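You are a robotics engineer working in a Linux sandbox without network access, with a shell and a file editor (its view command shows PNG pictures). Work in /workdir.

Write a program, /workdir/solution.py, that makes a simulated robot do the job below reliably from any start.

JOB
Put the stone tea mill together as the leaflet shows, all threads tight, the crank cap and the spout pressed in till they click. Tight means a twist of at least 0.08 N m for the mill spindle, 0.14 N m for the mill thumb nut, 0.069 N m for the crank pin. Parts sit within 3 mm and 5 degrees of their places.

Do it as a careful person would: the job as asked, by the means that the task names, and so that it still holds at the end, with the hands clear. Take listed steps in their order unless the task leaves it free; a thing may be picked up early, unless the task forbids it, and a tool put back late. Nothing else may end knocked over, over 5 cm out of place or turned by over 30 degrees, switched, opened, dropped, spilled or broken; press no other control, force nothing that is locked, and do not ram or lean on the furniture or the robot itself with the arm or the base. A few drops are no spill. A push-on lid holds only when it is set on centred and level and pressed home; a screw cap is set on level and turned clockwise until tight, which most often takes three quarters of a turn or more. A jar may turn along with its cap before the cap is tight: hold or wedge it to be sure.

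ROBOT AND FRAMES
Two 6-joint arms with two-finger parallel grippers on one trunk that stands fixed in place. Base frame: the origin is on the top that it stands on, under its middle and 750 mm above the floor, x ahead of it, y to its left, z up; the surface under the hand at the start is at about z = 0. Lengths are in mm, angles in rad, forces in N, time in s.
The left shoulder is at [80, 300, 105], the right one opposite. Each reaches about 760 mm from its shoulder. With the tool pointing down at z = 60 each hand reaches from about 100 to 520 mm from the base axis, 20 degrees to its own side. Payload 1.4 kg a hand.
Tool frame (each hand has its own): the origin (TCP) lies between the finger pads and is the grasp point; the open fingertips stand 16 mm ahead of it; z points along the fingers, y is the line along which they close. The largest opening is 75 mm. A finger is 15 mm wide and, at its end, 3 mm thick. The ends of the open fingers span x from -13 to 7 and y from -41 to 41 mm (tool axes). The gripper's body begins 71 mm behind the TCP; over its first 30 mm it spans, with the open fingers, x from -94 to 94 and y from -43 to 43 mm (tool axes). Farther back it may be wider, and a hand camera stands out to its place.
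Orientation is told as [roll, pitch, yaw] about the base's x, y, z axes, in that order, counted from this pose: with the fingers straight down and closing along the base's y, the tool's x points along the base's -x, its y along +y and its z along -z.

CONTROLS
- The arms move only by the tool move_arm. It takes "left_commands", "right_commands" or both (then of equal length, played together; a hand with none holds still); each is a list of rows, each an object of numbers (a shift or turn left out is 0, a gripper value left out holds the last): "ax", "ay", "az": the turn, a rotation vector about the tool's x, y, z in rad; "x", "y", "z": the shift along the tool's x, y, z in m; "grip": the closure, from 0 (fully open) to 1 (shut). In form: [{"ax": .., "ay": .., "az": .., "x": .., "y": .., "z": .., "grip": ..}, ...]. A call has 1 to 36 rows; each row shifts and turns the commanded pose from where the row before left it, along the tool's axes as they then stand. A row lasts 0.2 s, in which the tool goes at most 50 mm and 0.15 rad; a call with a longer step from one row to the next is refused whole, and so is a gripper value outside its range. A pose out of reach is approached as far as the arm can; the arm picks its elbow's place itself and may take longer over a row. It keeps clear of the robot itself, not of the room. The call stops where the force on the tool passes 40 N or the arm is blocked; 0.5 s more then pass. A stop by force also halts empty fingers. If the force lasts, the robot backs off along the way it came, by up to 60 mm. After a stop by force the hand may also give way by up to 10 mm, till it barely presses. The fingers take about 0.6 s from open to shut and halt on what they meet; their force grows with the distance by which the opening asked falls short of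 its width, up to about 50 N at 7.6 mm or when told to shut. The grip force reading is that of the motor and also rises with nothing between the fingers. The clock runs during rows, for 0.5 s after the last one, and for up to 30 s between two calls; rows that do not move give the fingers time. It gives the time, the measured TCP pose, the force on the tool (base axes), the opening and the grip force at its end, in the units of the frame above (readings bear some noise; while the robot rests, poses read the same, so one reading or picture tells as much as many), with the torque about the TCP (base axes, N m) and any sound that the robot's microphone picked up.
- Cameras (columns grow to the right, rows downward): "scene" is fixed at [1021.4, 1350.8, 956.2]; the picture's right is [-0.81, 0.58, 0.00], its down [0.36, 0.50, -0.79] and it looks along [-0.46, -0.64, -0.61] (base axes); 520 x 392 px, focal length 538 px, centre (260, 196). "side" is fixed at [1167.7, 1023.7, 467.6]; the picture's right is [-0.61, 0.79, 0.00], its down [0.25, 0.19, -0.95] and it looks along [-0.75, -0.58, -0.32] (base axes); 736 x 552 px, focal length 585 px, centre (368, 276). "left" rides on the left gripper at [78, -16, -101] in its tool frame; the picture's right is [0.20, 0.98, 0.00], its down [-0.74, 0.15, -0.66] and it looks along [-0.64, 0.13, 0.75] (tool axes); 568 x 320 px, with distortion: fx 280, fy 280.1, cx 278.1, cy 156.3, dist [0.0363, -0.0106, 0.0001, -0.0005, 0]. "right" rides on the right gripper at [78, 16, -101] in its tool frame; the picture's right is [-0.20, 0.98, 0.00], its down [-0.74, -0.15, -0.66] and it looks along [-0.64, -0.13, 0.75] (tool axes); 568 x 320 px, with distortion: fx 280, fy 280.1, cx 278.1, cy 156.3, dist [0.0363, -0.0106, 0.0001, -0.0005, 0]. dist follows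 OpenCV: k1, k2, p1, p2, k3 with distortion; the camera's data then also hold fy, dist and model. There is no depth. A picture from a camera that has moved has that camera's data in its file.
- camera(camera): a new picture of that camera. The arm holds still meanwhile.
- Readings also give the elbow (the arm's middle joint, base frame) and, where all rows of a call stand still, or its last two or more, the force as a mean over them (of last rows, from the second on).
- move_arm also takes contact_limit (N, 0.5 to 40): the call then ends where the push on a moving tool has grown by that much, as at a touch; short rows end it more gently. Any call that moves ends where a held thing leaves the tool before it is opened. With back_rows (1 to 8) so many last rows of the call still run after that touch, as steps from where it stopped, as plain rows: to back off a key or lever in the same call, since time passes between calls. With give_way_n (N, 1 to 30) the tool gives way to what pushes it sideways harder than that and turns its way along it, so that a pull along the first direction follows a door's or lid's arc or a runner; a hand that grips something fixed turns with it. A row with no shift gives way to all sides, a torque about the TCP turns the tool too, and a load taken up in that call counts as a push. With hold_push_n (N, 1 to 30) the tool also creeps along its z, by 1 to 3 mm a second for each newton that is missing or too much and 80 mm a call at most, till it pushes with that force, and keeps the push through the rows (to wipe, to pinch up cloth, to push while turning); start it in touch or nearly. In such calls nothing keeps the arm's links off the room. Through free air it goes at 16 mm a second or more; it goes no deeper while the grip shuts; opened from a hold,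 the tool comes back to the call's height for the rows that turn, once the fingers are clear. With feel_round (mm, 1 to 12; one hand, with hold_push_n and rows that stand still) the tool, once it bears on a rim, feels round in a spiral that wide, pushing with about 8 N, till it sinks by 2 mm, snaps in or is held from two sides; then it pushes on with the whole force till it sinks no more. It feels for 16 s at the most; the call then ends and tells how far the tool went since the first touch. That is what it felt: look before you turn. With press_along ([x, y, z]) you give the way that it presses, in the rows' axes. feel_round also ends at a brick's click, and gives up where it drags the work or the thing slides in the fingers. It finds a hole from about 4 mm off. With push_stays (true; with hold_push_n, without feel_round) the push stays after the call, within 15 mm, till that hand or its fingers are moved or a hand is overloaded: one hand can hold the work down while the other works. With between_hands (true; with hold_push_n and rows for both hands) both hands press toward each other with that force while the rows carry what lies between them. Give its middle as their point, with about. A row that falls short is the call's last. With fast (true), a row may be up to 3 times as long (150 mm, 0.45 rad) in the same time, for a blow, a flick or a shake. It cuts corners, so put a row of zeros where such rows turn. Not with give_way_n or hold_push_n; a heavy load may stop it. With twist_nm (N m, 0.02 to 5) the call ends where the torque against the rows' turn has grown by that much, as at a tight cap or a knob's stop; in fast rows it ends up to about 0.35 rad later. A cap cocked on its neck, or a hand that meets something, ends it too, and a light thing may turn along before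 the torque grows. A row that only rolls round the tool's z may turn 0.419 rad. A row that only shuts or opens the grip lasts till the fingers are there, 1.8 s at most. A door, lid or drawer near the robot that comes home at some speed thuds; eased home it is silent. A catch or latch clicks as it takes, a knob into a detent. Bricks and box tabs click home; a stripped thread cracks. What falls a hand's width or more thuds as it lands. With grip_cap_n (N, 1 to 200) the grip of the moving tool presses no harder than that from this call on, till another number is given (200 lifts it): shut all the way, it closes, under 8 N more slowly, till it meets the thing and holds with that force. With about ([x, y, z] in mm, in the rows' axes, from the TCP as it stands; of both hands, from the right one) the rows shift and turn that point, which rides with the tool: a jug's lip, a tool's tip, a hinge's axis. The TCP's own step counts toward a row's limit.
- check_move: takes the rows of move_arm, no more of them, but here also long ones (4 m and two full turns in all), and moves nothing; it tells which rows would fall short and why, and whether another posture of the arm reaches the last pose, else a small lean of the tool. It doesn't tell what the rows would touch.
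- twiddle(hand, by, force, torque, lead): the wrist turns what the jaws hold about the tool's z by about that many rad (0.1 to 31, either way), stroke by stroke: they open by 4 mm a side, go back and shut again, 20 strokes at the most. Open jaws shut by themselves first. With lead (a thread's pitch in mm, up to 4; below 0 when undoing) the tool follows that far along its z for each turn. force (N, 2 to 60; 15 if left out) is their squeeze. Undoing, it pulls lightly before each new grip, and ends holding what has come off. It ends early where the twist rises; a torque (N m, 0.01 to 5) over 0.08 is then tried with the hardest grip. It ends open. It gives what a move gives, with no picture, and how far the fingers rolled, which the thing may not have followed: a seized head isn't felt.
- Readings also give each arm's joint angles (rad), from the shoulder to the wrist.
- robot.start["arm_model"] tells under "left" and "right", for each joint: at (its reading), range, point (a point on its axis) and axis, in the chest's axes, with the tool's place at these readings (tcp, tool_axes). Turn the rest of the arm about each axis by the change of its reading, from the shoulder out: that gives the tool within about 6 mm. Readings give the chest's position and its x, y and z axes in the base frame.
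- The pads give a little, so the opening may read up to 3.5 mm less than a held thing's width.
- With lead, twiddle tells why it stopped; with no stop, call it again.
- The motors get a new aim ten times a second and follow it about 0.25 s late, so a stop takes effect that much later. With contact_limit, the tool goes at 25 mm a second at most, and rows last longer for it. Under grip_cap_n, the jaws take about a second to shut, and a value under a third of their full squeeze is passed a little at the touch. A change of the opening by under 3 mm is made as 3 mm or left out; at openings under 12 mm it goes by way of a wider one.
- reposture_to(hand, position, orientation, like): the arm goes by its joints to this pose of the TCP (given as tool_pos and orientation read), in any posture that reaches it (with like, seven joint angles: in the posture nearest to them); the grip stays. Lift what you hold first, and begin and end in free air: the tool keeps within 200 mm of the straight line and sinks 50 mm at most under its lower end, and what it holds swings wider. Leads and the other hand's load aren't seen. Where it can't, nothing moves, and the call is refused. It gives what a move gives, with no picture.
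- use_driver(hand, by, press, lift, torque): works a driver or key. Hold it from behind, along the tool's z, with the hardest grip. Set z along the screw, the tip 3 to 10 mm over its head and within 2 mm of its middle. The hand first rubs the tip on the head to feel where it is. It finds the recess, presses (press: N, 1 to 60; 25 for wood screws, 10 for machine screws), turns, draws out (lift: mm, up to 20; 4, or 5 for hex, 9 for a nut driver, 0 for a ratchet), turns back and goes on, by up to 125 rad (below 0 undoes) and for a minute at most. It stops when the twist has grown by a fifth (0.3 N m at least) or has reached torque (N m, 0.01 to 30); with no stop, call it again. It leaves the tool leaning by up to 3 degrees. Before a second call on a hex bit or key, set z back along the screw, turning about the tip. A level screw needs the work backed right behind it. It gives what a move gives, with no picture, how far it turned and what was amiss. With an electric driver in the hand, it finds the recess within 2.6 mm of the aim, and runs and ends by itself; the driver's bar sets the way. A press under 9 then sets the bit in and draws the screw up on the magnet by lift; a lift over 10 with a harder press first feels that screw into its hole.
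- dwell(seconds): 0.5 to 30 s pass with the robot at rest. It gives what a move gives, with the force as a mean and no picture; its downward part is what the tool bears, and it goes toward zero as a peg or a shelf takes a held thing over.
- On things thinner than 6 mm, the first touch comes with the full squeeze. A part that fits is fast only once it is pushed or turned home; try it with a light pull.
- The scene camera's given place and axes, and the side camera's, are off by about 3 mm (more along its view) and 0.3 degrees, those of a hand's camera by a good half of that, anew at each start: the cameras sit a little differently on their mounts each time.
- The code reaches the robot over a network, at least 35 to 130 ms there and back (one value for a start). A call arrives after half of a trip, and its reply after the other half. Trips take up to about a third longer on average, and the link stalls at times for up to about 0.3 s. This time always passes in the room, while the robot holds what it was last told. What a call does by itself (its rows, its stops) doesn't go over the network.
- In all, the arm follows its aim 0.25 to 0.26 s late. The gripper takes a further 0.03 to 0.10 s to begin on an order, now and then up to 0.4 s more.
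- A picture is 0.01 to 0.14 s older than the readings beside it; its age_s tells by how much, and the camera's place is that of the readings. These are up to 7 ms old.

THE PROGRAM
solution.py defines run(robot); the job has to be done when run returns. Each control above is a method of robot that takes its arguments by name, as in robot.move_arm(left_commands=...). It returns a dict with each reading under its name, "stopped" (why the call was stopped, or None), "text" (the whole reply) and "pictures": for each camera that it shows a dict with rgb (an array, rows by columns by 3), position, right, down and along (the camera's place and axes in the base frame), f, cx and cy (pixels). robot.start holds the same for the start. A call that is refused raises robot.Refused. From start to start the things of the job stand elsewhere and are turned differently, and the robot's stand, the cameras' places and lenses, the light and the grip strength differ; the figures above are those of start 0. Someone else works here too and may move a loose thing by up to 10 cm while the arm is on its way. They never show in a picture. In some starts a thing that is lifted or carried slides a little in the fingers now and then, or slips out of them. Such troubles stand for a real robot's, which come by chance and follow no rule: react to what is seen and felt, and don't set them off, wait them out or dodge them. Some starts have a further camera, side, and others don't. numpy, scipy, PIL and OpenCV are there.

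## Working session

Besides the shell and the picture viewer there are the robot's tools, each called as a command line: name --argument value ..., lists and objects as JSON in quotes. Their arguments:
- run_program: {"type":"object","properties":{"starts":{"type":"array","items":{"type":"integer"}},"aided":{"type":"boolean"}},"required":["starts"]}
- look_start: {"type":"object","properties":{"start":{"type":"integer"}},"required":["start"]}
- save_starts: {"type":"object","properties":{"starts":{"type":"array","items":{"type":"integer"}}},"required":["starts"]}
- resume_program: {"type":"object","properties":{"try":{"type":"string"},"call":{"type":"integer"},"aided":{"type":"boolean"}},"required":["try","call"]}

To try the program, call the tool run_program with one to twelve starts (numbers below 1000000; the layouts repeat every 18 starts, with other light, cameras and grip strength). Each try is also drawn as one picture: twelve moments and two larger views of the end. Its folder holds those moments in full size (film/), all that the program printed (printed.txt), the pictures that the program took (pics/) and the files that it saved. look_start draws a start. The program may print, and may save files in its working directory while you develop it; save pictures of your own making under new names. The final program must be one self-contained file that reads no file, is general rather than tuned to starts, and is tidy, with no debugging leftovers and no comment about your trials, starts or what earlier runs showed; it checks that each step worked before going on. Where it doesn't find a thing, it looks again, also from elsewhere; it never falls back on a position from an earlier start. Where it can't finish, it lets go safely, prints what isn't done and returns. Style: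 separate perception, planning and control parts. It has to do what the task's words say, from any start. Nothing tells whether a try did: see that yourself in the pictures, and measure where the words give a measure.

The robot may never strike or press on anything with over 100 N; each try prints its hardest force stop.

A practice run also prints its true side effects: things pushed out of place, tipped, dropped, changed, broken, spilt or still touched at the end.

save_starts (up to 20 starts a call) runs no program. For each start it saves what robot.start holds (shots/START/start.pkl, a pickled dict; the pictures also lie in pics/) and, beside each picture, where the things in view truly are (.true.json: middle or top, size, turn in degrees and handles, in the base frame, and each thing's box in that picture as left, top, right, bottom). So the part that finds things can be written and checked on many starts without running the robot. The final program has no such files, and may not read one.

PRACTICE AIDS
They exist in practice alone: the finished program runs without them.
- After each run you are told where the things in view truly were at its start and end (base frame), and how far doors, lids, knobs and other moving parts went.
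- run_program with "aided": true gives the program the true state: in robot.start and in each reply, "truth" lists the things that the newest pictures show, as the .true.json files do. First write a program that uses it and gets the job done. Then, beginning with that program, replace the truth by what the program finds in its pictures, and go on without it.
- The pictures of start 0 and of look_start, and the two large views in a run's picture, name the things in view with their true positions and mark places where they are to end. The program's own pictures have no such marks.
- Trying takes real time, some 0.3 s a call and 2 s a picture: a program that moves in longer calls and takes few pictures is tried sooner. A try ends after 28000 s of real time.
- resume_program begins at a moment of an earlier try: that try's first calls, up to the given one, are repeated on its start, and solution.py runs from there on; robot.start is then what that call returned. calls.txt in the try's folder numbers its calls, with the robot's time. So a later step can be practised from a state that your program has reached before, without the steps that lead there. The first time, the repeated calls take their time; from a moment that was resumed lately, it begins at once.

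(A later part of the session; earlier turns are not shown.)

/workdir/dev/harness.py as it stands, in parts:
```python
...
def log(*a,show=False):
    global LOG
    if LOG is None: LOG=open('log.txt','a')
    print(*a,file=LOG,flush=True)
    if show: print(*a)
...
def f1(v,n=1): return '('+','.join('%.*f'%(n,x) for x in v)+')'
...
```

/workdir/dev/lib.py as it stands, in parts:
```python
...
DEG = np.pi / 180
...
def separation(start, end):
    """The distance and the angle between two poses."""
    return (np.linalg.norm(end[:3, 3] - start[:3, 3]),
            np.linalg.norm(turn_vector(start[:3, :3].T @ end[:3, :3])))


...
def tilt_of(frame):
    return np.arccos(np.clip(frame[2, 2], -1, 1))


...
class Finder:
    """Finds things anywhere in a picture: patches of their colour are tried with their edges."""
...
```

```bash
cd /workdir; cat src/60_job.py
```

```text
# ======================================================================================================
# The job
# ======================================================================================================

class Skills:
    """Looking and moving about. One arm works at a time, while the other rests."""

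    GOOD = 0.5
    SLIDE = np.array([2.0, 0.15, 2.5, 0.004, 0.04, 0.004])

    def __init__(self, robot):
        self.robot, self.scene = robot, Scene()
        self.arms, self.active = [Arm(robot, side, self.scene) for side in ("left", "right")], None
        self.overhead = Frame(self.scene.estimate)
        self.overhead.put(None, picture_pose(robot.start["pictures"]["scene"]), spread(3, 5, 0.005, 0.005))
        self.finder = Finder(self.scene, [arm.tool for arm in self.arms])
        self.planner = Planner(self.scene, self.arms, self.finder)
        self.mill, self.runner, self.crank = (self.scene[name] for name in ("mill base", "runner stone", "crank"))
        self.glances = Counter()

    # ---- looking -------------------------------------------------------------------------------------

    def calibrate(self, arm, view):
        """Fit the open fingers, which tells where the camera sits on the hand."""
        hand, view.hand, arm.fingers.shape = view.hand, None, finger_shape(arm.gap)
        self.scene.observe(view, [arm.fingers], 0.55)
        view.hand = hand

    def guesses(self, thing):
        """Allow for a slight chance move of a thing, and list the larger ones that it may have made, each with
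        its handicap. A held thing drops between the fingers or, less likely, tips there."""
        if isinstance(thing.parent, Tool):
            thing.loosen(0.08 * self.SLIDE, shift(*PAD))
            plumb = pose(turn((0, np.arctan2(*-thing.parent.pose[2, (0, 2)]), 0)), PAD)
            overlap = carry(thing.pose, thing.corners)[:, 2].max() - carry(thing.parent.pose, TIP)[2]
            drops = [(0.1, partial(thing.loosen, np.r_[0.1 * drop, 0.15, 1, 0.004, 0.002 * drop, 0.004], plumb,
                                   np.r_[0, 0, drop, 0, 0, 0])) for drop in np.arange(1.5, overlap, 2.0)]
            tips = [(0.18 + abs(swing) / 2, partial(thing.loosen, self.SLIDE, plumb, np.r_[0, 0, drop, 0, swing, 0]))
                    for swing in (0, 0.1, -0.1, 0.2, -0.2, 0.3, -0.3) for drop in (0, 5)]
            return drops + tips
        if thing is self.crank:
            self.runner.stir(0, 0, 0.02)
            swings = (0.1, -0.1, 0.22, -0.22, 0.34, -0.34)
            return [(0.1, partial(self.runner.stir, 0, 0, 0.05, swing)) for swing in swings]
        thing.stir(0.5, 0.03, 0.005)
        swings = (0, np.pi) if thing.name == SPOUT or thing.fallen else (0,)
        return [(0.1, partial(thing.stir, 3.5, 0.1, 0.03, swing)) for swing in swings]

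    def look(self, arm, *needed):
        """Take a picture and fit all that it shows; the needed things have to be found in it."""
        scene, view = self.scene, arm.view()
        guesses = {thing: self.guesses(thing) for thing in needed}
        groups = {thing: [thing] for thing in needed}
        if self.crank in needed:
            groups[self.crank] += [rider for rider in scene.family(self.crank)[1:] if rider not in needed]
        others = [thing for thing in scene.in_view(view)
                  if thing not in sum(groups.values(), []) and not thing.rides_on(arm.tool)]
        riders = [thing for thing in others if any(map(thing.rides_on, needed))]
        shares = scene.observe(view, [thing for thing in others if thing not in riders], self.GOOD)
        for thing in self.finder.missed(view, shares):
            self.doubt(thing)
        for thing in needed:
            held, least = thing.parent is arm.tool, 0.33 if thing is self.crank else 0.45
            share = scene.choose(view, groups[thing], guesses[thing], least)
            share = self.finder.refit(view, thing, share) or share
            if held and (share < 0.25 or not arm.holds):
                raise Trouble(f"the {thing.name} has slipped")
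            if not held and share < least:
                self.doubt(thing)
                raise Trouble(f"the {thing.name} isn't where it was")
            thing.trust = Thing.SURE
        scene.observe(view, riders, self.GOOD)
        return view

    def bearers(self, thing):
        """The crank, if the thing goes round with it."""
        return [self.crank] * (thing is self.crank or thing.rides_on(self.crank))

    def doubt(self, thing):
        """Have a thing searched for again. One on a peg may have been moved with its board, or off its peg."""
        if thing.parent is self.scene["peg board"]:
            thing.anchor = thing.pose[:3, 3]
            self.doubt(thing.parent)
        thing.trust = Thing.LOST if thing.parent and thing is not self.crank else Thing.SIGHTED
        self.glances[thing] = 0

    def loaded(self, arm):
        return any(thing.parent is arm.tool for thing in self.scene.found)

    def look_out(self, arm, tool):
        self.travel(arm, tool, None if self.loaded(arm) else FULL_GAP)

    def inspect(self, thing):
        """Look at a thing from a place that shows it well."""
        arm, tool = self.planner.close_up([(thing, thing.pose)], self.active)
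        self.look_out(arm, tool)
        self.look(arm, thing)

    def leads(self, wanted):
        """The things that deserve a closer look, each with the pose at which to look for it."""
        leads = [(thing, thing.pose) for thing in self.scene.found
                 if thing.trust == Thing.SIGHTED and self.glances[thing] < (2 if thing.name in BYSTANDERS else 3)]
        for thing in wanted:
            haunts = [host.pose @ local for host, local in thing.haunts if not host.lost]
            if thing.trust == Thing.LOST and self.glances[thing] < len(haunts):
                leads.append((thing, haunts[self.glances[thing]]))
        return sorted(leads, key=lambda lead: (lead[0].name in BYSTANDERS, self.glances[lead[0]]))

    @reckoning()
    def survey(self, wanted):
        """Look round, from ever new places, until the wanted things are found and nothing is in doubt."""
        table = table_points(self.arms)
        seen, overhead_turn = np.zeros(len(table)), 4 if self.active else 0
        for count in range(30):
            lost = [thing for thing in wanted
                    if thing.lost or thing.trust < Thing.SURE and thing.name not in BYSTANDERS]
            leads = self.leads(wanted)
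            if not lost and not leads:
                return
            if count == overhead_turn:
                self.park()
                self.finder.scan(View(self.robot.camera(camera="scene")["pictures"]["scene"], self.overhead))
                continue
            if leads:
                self.glances[leads[0][0]] += 1
                arm, tool = self.planner.close_up(leads, self.active)
            else:
                middles = [thing.pose[:3, 3] for thing in lost + [self.mill] if thing.known][:1]
                worths = sum((1 / (1 + ((table - middle) ** 2).sum(1) / 200 ** 2) for middle in middles),
                             np.full(len(table), 0.05))
                detail = 0.9 if min(thing.size for thing in lost) < 60 else 0.4
                arm, tool, shown = self.planner.viewpoint(table, worths, seen, detail, self.active)
                if np.maximum(shown - seen, 0).sum() < 8:
                    return
                seen = np.maximum(seen, shown)
            arm.failures.append((tool, 1.0))
            with suppress(Blocked):
                self.look_out(arm, tool)
            self.finder.scan(self.active.view())

    # ---- moving about --------------------------------------------------------------------------------

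    def travel(self, arm, goal, gap=None, then=None):
        """Go to a pose by a clear way, if the robot can follow it and go on from there to the pose then."""
        if self.active not in (None, arm):
            self.park()
        self.active, arm.aim = arm, goal if then is None else then
        arm.resync()
        onward = [] if then is None else [arm.tool.reading_for(then)]
        take_off = [arm.pose, shift(z=30) @ arm.pose] if arm.lift < arm.tool.load else []
        ways = self.planner.room(arm).route(take_off[-1] if take_off else arm.pose, goal, max(gap or 0, arm.gap))
        for stops in itertools.islice(ways, 5):
            commands = arm.joint_path([*take_off, *stops], 26 if self.loaded(arm) else 42)
            if arm.allows(commands + onward):
                row = sum(separation(commands[0], command)[0] < 40 for command in commands[:-1][:6])
                arm.play(commands, {} if gap is None else {row: gap})
                arm.lift = arm.tool.load
                return arm.resync()
        raise Blocked(f"the {arm.side} arm has no clear way")

    def park(self):
        if self.active:
            self.travel(self.active, rest_pose(self.active))
        self.active = None

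    def reach_for(self, arm, thing, grasp, gap):
        """Bring the open hand round a thing; grasp is the tool's pose in the thing's frame."""
        planned = thing.pose @ grasp
        self.travel(arm, self.planner.room(arm).backed(planned, 70), gap, planned)
        self.calibrate(arm, self.look(arm, *self.bearers(thing), thing))
        distance, angle = separation(planned, thing.pose @ grasp)
        if distance > 15 or angle > 15 * DEG:
            raise Trouble(f"the {thing.name} lies otherwise than planned")
        arm.go(thing.pose @ grasp @ shift(z=-26))
        self.look(arm, thing)
        arm.go(thing.pose @ grasp @ shift(z=-6))
        arm.go(thing.pose @ grasp)
        arm.settle(thing.pose @ grasp, PAD, 1.3, 1.3, 2)

    def let_go(self, arm):
        if arm.lift:
            arm.play(arm.bearing(0.0))
        arm.tool.load = 0.0
        if arm.holds:
            arm.open(opening(arm.gap + 1, NARROW))
        arm.go(self.planner.room(arm).backed(arm.pose, 50), 15)


class Assembly(Skills):
    """The leaflet's steps. Each raises Trouble where it goes wrong, and can be taken up again from there."""

    PATIENCE, FUMBLES = 12, 3
    PROBES = ((0, 0), (0, 0), (1.5, 0), (-1.5, 0), (0, 1.5), (0, -1.5), (3, 0), (-3, 0))

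    def __init__(self, robot):
        super().__init__(robot)
        self.done, self.turned, self.fumbles = set(), 0.0, 0

    # ---- carrying ------------------------------------------------------------------------------------

    def pick(self, step, transfer):
        """Take a part and lift it. One that is taken askew turns its face toward the pads."""
        thing, arm, closing = self.scene[step.name], transfer.arm, transfer.grasp[:3, 1]
        self.reach_for(arm, thing, transfer.grasp, transfer.gap)
        if thing.anchor is None:
            thing.anchor = thing.pose[:3, 3]
        arm.close(step.force)
        if not arm.spans(transfer.width):
            self.doubt(thing)
            raise Trouble(f"the fingers missed the {thing.name}")
        face = closing * (np.abs(closing) > 0.7 if step.name == SPOUT or abs(closing[2]) > 0.7 else (1, 1, 0))
        support, askew, self.fumbles = thing.parent, np.cross(unit(face), closing) @ transfer.grasp[:3, :3], 0
        thing.hand_to(arm.tool, spread(0.4, 0.3, 0.01, 0))
        thing.loosen(np.r_[0, 1.5, 0, np.abs(askew) / 2 + (0.01, 0, 0.01)], shift(*PAD), np.r_[0, 0, 0, askew / 2])
        thing.loosen(spread(0, 0, 0, 0.02 * (thing.name in TURNED)))
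        if support is self.scene["peg board"]:
            support.loosen(spread(1.5, 0, 0, 0.02))
        if self.lift(step, arm) and transfer.stop is None:
            self.look(arm, thing)

    def lift(self, step, arm):
        """Raise the held part straight off what it stands on, and tell whether that was done. A heavy one on the
        table is taken up only as it is carried off, since the outstretched arm can't hold it still."""
        thing = self.scene[step.name]
        beside, above, _ = self.misfit(step)
        arm.tool.load, arm.lift_point = step.weight, carry(thing.local, (0, 0, thing.middle[2]))
        if step.weight and beside >= 15:
            return False
        rise = step.clear - above if beside < 15 else 40 - thing.pose[2, 3] if thing.pose[2, 3] < 25 else 15
        start, taut = arm.pose, arm.bearing(step.weight)
        arm.play(taut + straight(taut[-1], shift(z=np.clip(rise, 0, 16)) @ taut[-1], 4))
        if rise > 16:
            arm.go(shift(z=rise) @ start)
        return True

    def put_down(self, step, arm, stop):
        """Leave the held part on the table, even if the picture fails to tell how it lies in the hand."""
        thing = self.scene[step.name]
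        self.travel(arm, shift(z=30) @ stop @ inverse(thing.local), then=stop @ inverse(thing.local))
        with suppress(Trouble):
            self.look(arm, thing)
        arm.go(shift(z=8) @ stop @ inverse(thing.local))
        arm.slide((stop[2, 3] - 3 - thing.pose[2, 3]) * UP, 4)
        thing.settle()
        self.let_go(arm)

    def set_on(self, step, arm, landing):
        """Lower the held part onto its seat. Where it stops at the mouth, probe round about."""
        thing, host = self.scene[step.name], self.scene[step.host]

        def goal(height, aside=(0, 0)):
            tool = self.planner.seat(step) @ shift(step.out, 0, height) @ landing @ inverse(thing.local)
            back = unit(tool[:3, 0] * (1, 1, 0))
            return shift(*aside[0] * back + aside[1] * np.cross(UP, back)) @ tool

        def line_up(tool, tolerance):
            arm.go(tool)
            arm.settle(tool, thing.local[:3, 3], tolerance, 2.5)

        def lower(height, pace):
            arm.slide((height - self.misfit(step)[1]) * UP, pace)

        def entered():
            beside, above, _ = self.misfit(step)
            return self.clicked(step) or beside < 7 and above < max(step.mouth - 3, (step.mouth + step.rest) / 2)

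        self.travel(arm, goal(step.clear), then=goal(step.rest))
        self.look(arm, thing, self.mill, *self.bearers(host))
        if step.clear > step.mouth + 20:
            line_up(goal(step.clear - 4), 2.0)
        for aside in self.PROBES:
            line_up(goal(step.mouth + 6), 1.5)
            self.look(arm, thing, *self.bearers(host))
            line_up(goal(step.mouth + 3, aside), 0.7)
            lower(step.mouth - 8, 3)
            if step.snug:
                self.push(arm, thing.local[:3, 3], 32, lambda force: force >= 8 and not entered())
            if entered():
                break
        else:
            raise Jammed(f"the {thing.name} doesn't go on the {host.name}")
        if step.out:
            arm.slide(-(step.out + 3) * self.mill.pose[:3, 0], 2)
        while self.misfit(step)[1] > step.rest + 14:
            height = self.misfit(step)[1] - 11
            arm.go(goal(height), 4)
            if self.misfit(step)[1] > height + 7:
                arm.relax()
                break
        else:
            lower(min(step.rest - 4, self.misfit(step)[1]), 6)
        here = inverse(host.pose) @ thing.pose
        thing.put(host, upright(*step.seat, yaw_of(here)) @ shift(z=np.clip(self.misfit(step)[1], 0, step.rest + 1)),
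                  spread(0.7 + step.out, 2, 0.015, 0.02 * (thing.name in TURNED)))
        self.let_go(arm)

    def misfit(self, step):
        """How far a part lies beside its seat and above it, and how much it tilts."""
        here = inverse(self.planner.seat(step)) @ self.scene[step.name].pose
        return np.hypot(*here[:2, 3]), here[2, 3], tilt_of(here)

    def seated(self, step):
        thing, (beside, above, tilt) = self.scene[step.name], self.misfit(step)
        slack = 2 if step.finish == "press" else 1
        return thing.parent is self.scene[step.host] and (self.clicked(step) or (
            beside < 4.5 and -4 < above < step.rest + 3.5 * slack and tilt < 5 * DEG * slack))

    def clicked(self, step):
        return step.finish == "press" and any(arm.clicked for arm in self.arms)

    def bring(self, step):
        """Take a part to its seat, by way of the table where no single grasp serves or a grasp keeps failing."""
        thing, seat = self.scene[step.name], (self.scene[step.host], shift(*step.seat) @ shift(z=step.rest))
        self.turned = 0.0
        for _ in range(7):
            stop, fallen = None, False
            if thing.rides_on(Tool):
                arm, = (arm for arm in self.arms if arm.tool is thing.parent)
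            else:
                transfer = self.planner.transfer(step)
                arm, stop, fallen = transfer.arm, transfer.stop, thing.fallen
                self.pick(step, transfer)
            fit = stop is None and self.fumbles < self.FUMBLES and arm.spans(step.width)
            landing = self.planner.landing(step, arm) if fit else None
            if landing is None:
                self.put_down(step, arm, self.planner.put_aside(step, arm) if stop is None else stop)
                if self.fumbles >= self.FUMBLES:
                    self.doubt(thing)
                    raise Trouble(f"the {thing.name} didn't lie well in the hand")
                if fallen:
                    self.look(arm, thing)
                continue
            thing.haunts = [seat] + [haunt for haunt in thing.haunts if haunt[0] is not seat[0]]
            self.set_on(step, arm, landing)
            self.look(arm, *self.bearers(thing), thing)
            if self.seated(step):
                return
            break
        raise Trouble(f"the {thing.name} isn't on its seat")

    # ---- turning and pressing ------------------------------------------------------------------------

    @staticmethod
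    def arc(arm, place, grasp, start, end, angle=0.14):
        """Commands that swing the hand round the upright axis through a place."""
        lag = (arm.command - arm.tool.reading)[2, 3]
        azimuths = np.linspace(start, end, 2 + int(abs(end - start) / angle))[1:]
        return [shift(z=lag) @ arm.tool.reading_for(upright(*place, azimuth) @ grasp) for azimuth in azimuths]

    def take_for_turning(self, step, gap):
        """Bring an open hand round a seated part. Return the arm, the tool's pose at azimuth 0 over the part's
        foot, and the least, the present and the greatest azimuth."""
        thing = self.scene[step.name]
        arm, lean, *ends = self.planner.strokes(step)
        grasp, middle = hold(step.tip, lean), np.mean(ends)
        self.reach_for(arm, thing, inverse(thing.pose) @ upright(*thing.pose[:3, 3], middle) @ grasp, gap)
        for k, way in enumerate((-1, 1)):
            while not arm.allows(self.arc(arm, thing.pose[:3, 3], grasp, middle, ends[k] + 0.05 * way)):
                ends[k] -= 0.15 * way
                if (ends[k] - middle) * way < 0:
                    raise Blocked(f"the {arm.side} arm can't turn the {thing.name}")
        return arm, grasp, ends[0], middle, ends[1]

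    def screw(self, step):
        """Turn a part stroke by stroke until it is down and the twist has stayed high for three strokes."""
        thing, gap = self.scene[step.name], step.width + 18
        arm, grasp, low, middle, high = self.take_for_turning(step, gap)

        def tool(azimuth):
            return upright(*thing.pose[:3, 3], azimuth) @ grasp

        def azimuth():
            return middle + wrap(yaw_of(arm.pose @ inverse(grasp)) - middle)

        start, firm = middle, 0
        for count in range(20 + int(50 / (high - low))):
            arm.close(step.force)
            if not arm.spans(step.width):
                self.doubt(thing)
                raise Trouble(f"the fingers missed the {thing.name}")
            end = max(low, start - 0.45) if firm else low
            why = arm.attempt([arm.command] + self.arc(arm, thing.pose[:3, 3], grasp, start, end),
                              **({} if firm else dict(twist_nm=0.12)))
            if why and "torque" not in why:
                raise Blocked(f"the {arm.side} arm {why}")
            turned = start - azimuth()
            self.turned += turned
            firm = firm + 1 if why or arm.sense("ft_torque")[2] > 0.13 else 0
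            if not firm and self.misfit(step)[1] > 0:
                thing.nominal = shift(z=-0.9 * turned / (2 * np.pi)) @ thing.nominal
            if count % 4 == 0 or firm:
                thing.loosen(spread(0.3, 0.5, 0.005, 0))
                self.look(arm, *self.bearers(thing))
            if firm >= 3:
                if self.turned > 5.5 * 2 * np.pi or self.misfit(step)[1] < 1.5:
                    return self.let_go(arm)
                firm = 0
            arm.open(gap)
            start = min(high, azimuth() + 0.45) if firm else high
            arm.play(straight(arm.command, arm.command_for(tool(azimuth())))
                     + self.arc(arm, thing.pose[:3, 3], grasp, azimuth(), start, 0.25), fast=True)
            arm.settle(tool(start), PAD, 2.2, 1.5, 1)
        raise Trouble(f"the {thing.name} doesn't get tight")

    def align(self, step):
        """Turn the runner by its hub until the crank points away from the spout."""
        for _ in range(6):
            self.inspect(self.crank)
            miss = wrap(yaw_of(self.mill.pose) - yaw_of(self.runner.pose))
            if abs(miss) < (6 if step is RUNNER else 2.5) * DEG:
                return
            arm, grasp, low, middle, high = self.take_for_turning(RUNNER, opening(RUNNER.width))
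            swing, place = np.clip(miss, low - high, high - low), self.runner.pose[:3, 3]
            start = np.clip(middle, low - min(swing, 0), high - max(swing, 0))
            arm.play([arm.command] + self.arc(arm, place, grasp, middle, start))
            arm.close(45)
            self.runner.loosen(spread(0.3, 0.2, 0.003, 0.05), twist=np.r_[0, 0, 0, 0, 0, 0.93 * swing])
            arm.play(self.arc(arm, place, grasp, start, start + swing))
            arm.open(opening(RUNNER.width))
            arm.play(self.arc(arm, place, grasp, start + swing, middle))
            self.let_go(arm)
        raise Trouble("the crank doesn't turn")

    def swing(self, _step):
        """Where no hand could bring the spout in level, push the mill round by its board's front corner."""
        for _ in range(3):
            angle = self.planner.swing()
            if abs(angle) < DEG:
                return
            self.shove(angle)

    def shove(self, angle):
        """Keep asking the hand to be a little inside the board: the push grows until the mill gives way."""
        mill, way = self.mill, np.sign(angle)
        arm, tool = self.planner.shove(angle)
        goal, lever = yaw_of(mill.pose) + angle, carry(tool, TIP)[0] - PIVOT[0, 3]

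        def inside(depth, height=0.0):
            return mill.pose @ shift(0, way * depth, height) @ tool

        self.travel(arm, self.planner.room(arm).backed(inside(-16, 20), 30), 0.0, inside(-16))
        self.look(arm, mill)
        arm.go(inside(-16, 20))
        arm.go(inside(-16), 8)
        arm.settle(inside(-16), TIP, 3, 1.5)
        arm.go(inside(0), 6)
        for _ in range(14 + int(abs(angle) * lever / 6)):
            arm.go(inside(10), 6)
            _, depth, rise = carry(inverse(mill.pose) @ arm.pose, TIP) - carry(tool, TIP)
            if rise > 8:
                break
            swing = way * max(way * depth, 0) / lever
            mill.loosen(spread(30, 0, 0, 0.12) * np.sqrt(swing * angle), mill.local @ PIVOT, np.r_[[0] * 5, swing])
            if way * wrap(goal - yaw_of(mill.pose)) < DEG:
                break
        arm.relax()
        arm.go(inside(-14))
        arm.go(inside(-14, 25))
        with suppress(Trouble):
            self.inspect(mill)
        self.survey([mill])

    @staticmethod
    def push(arm, point, most, enough=lambda force: False):
        """Press down at a point of the tool, harder and harder, until it clicks or the hand slips off."""
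        start = carry(arm.pose, point)
        for force in range(4, most + 1, 4):
            if arm.clicked or arm.attempt(arm.bearing(-force, point)) or enough(force):
                break
            if np.linalg.norm(carry(arm.pose, point) - start) > 12 + force / 3 or arm.sense("ft_force")[2] > 34:
                break
        arm.attempt(arm.bearing(0.0))

    def press(self, step):
        """Push a part home with the shut fingertips."""
        thing = self.scene[step.name]
        if not self.clicked(step):
            arm, tool = self.planner.poke(step)
            above = self.planner.seat(step) @ shift(z=20) @ tool
            self.travel(arm, self.planner.room(arm).backed(above, 25), 0.0, self.planner.seat(step) @ tool)
            self.look(arm, *self.bearers(thing), thing)
            above = self.planner.seat(step) @ shift(z=14) @ tool
            arm.go(above)
            arm.settle(above, TIP, 1.0, 3)
            arm.go(self.planner.seat(step) @ tool, 5)
            self.push(arm, TIP, 44)
            arm.slide(20 * UP)
            arm.go(self.planner.room(arm).backed(arm.pose, 30))
            thing.loosen(spread(1, 2, 0.03, 0))
            self.look(arm, *self.bearers(thing), thing)
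        if not self.clicked(step):
            raise Trouble(f"the {thing.name} doesn't click")

    # ---- the steps -----------------------------------------------------------------------------------

    @reckoning()
    def work(self, step):
        """Do what is left of a step."""
        thing = self.scene[step.name]
        self.survey([self.mill, thing])
        for needed in (self.mill, thing):
            if needed.lost:
                for other in [other for other in self.scene.found if not other.parent]:
                    self.doubt(other)
                raise Missing(f"the {needed.name} isn't to be found")
        if self.seated(step):
            self.inspect(thing)
        if not self.seated(step):
            self.done.discard(step)
            if step.prepare and not thing.rides_on(Tool):
                getattr(self, step.prepare)(step)
            self.bring(step)
        if step not in self.done:
            if step.finish:
                getattr(self, step.finish)(step)
            turn_left = yaw_of(thing.local) * (step is RUNNER)
            thing.put(thing.parent, upright(*step.seat, turn_left), spread(0.4, 0.4, 0.004, 0.02 * (step is RUNNER)))
            self.done.add(step)

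    def recover(self, step, trouble):
        """Get the working hand clear, and note what has become of the part."""
        arm, thing = self.active, self.scene[step.name]
        if isinstance(trouble, Stuck):
            self.scene.forget_unsure()
            if not thing.rides_on(Tool):
                return self.doubt(thing)
        if arm is None:
            return
        if arm.aim is not None:
            arm.failures.append((arm.aim, 2 * BARRED if isinstance(trouble, Blocked) else 2.0))
        held = thing.parent is arm.tool
        arm.pause()
        if arm.strain > 10:
            arm.relax()
        if held:
            if arm.holds:
                self.fumbles += max(trouble.weight, 1)
                return self.lift(step, arm)
            thing.put(None, shift(*thing.pose[:2, 3]), np.zeros(6))
            thing.trust, self.glances[thing] = Thing.LOST, 0
        if held or self.planner.room(arm).judge(arm.pose[None], FULL_GAP)[0][0] < 25:
            self.let_go(arm)

    def fit(self, step):
        """Work at a step until it is done. Return what stands in the way, or None."""
        for arm in self.arms:
            arm.failures, arm.clicked = [], False
        patience = self.PATIENCE
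        while True:
            try:
                return self.work(step)
            except Trouble as trouble:
                with suppress(Trouble):
                    self.recover(step, trouble)
                patience -= trouble.weight
                if patience <= 0:
                    return trouble

    def review(self, step):
        """Look at a loose part once more, and put it back if it has been moved. Return what is amiss, or None."""
        thing = self.scene[step.name]
        with suppress(Trouble):
            return self.inspect(thing)
        with suppress(Trouble):
            self.survey([thing])
        if thing.lost:
            return Trouble("it can't be seen on its seat")
        return self.fit(step) if self.misfit(step)[0] > 15 else None

    def leave(self):
        """Put down what is still held, and take the hands away."""
        for step, arm, _ in itertools.product(STEPS, self.arms, range(self.FUMBLES + 2)):
            try:
                if self.scene[step.name].parent is arm.tool:
                    self.put_down(step, arm, self.planner.put_aside(step, arm))
            except Trouble as trouble:
                with suppress(Trouble):
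                    self.recover(step, trouble)
        with suppress(Trouble):
            self.park()

    def run(self):
        with suppress(Trouble), reckoning():
            self.finder.scan(View(self.robot.start["pictures"]["scene"], self.overhead))
        for arm in self.arms:
            arm.attempt(straight(arm.command, rest_pose(arm)))
        with suppress(Trouble):
            self.survey(list(self.scene.things.values()))
        for act, step in [(self.fit, step) for step in STEPS] + [(self.review, LID), (self.review, SIEVE)]:
            trouble = act(step)
            if trouble:
                self.done.discard(step)
                print(f"Stopped at the {step.name}: {trouble}.")
                break
        self.leave()
        missing = [step.name for step in STEPS if step not in self.done]
        print("Not fitted: " + ", ".join(missing) + "." if missing else "The mill is put together.")


def run(robot):
    Assembly(robot).run()
```

```bash
cd /workdir; cat >> dev/harness.py <<'E'
_refit=Finder.refit
def refit(F,v,t,share):
    if not t.adrift: return _refit(F,v,t,share)
    P=t.pose; t0=time.process_time(); r=_refit(F,v,t,share)
    if time.process_time()-t0>.05: log('%4d        refit %s share %.2f -> %s moved %s %.1fdeg tilt %.0f cpu%.1f'%(G['job'].robot.n,t.name.split()[-1],share,r,f1((t.pose-P)[:3,3]),separation(P,t.pose)[1]/DEG,tilt_of(t.pose)/DEG,time.process_time()-t0))
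    return r
Finder.refit=refit
E
python3 -c "
import sys; sys.path.insert(0,'dev')
import harness; print('ok')"; cat solution.py
```

```text
ok
import sys; sys.path.insert(0,'/workdir/dev')
from harness import *
def run(robot): fresh(robot).run()
```

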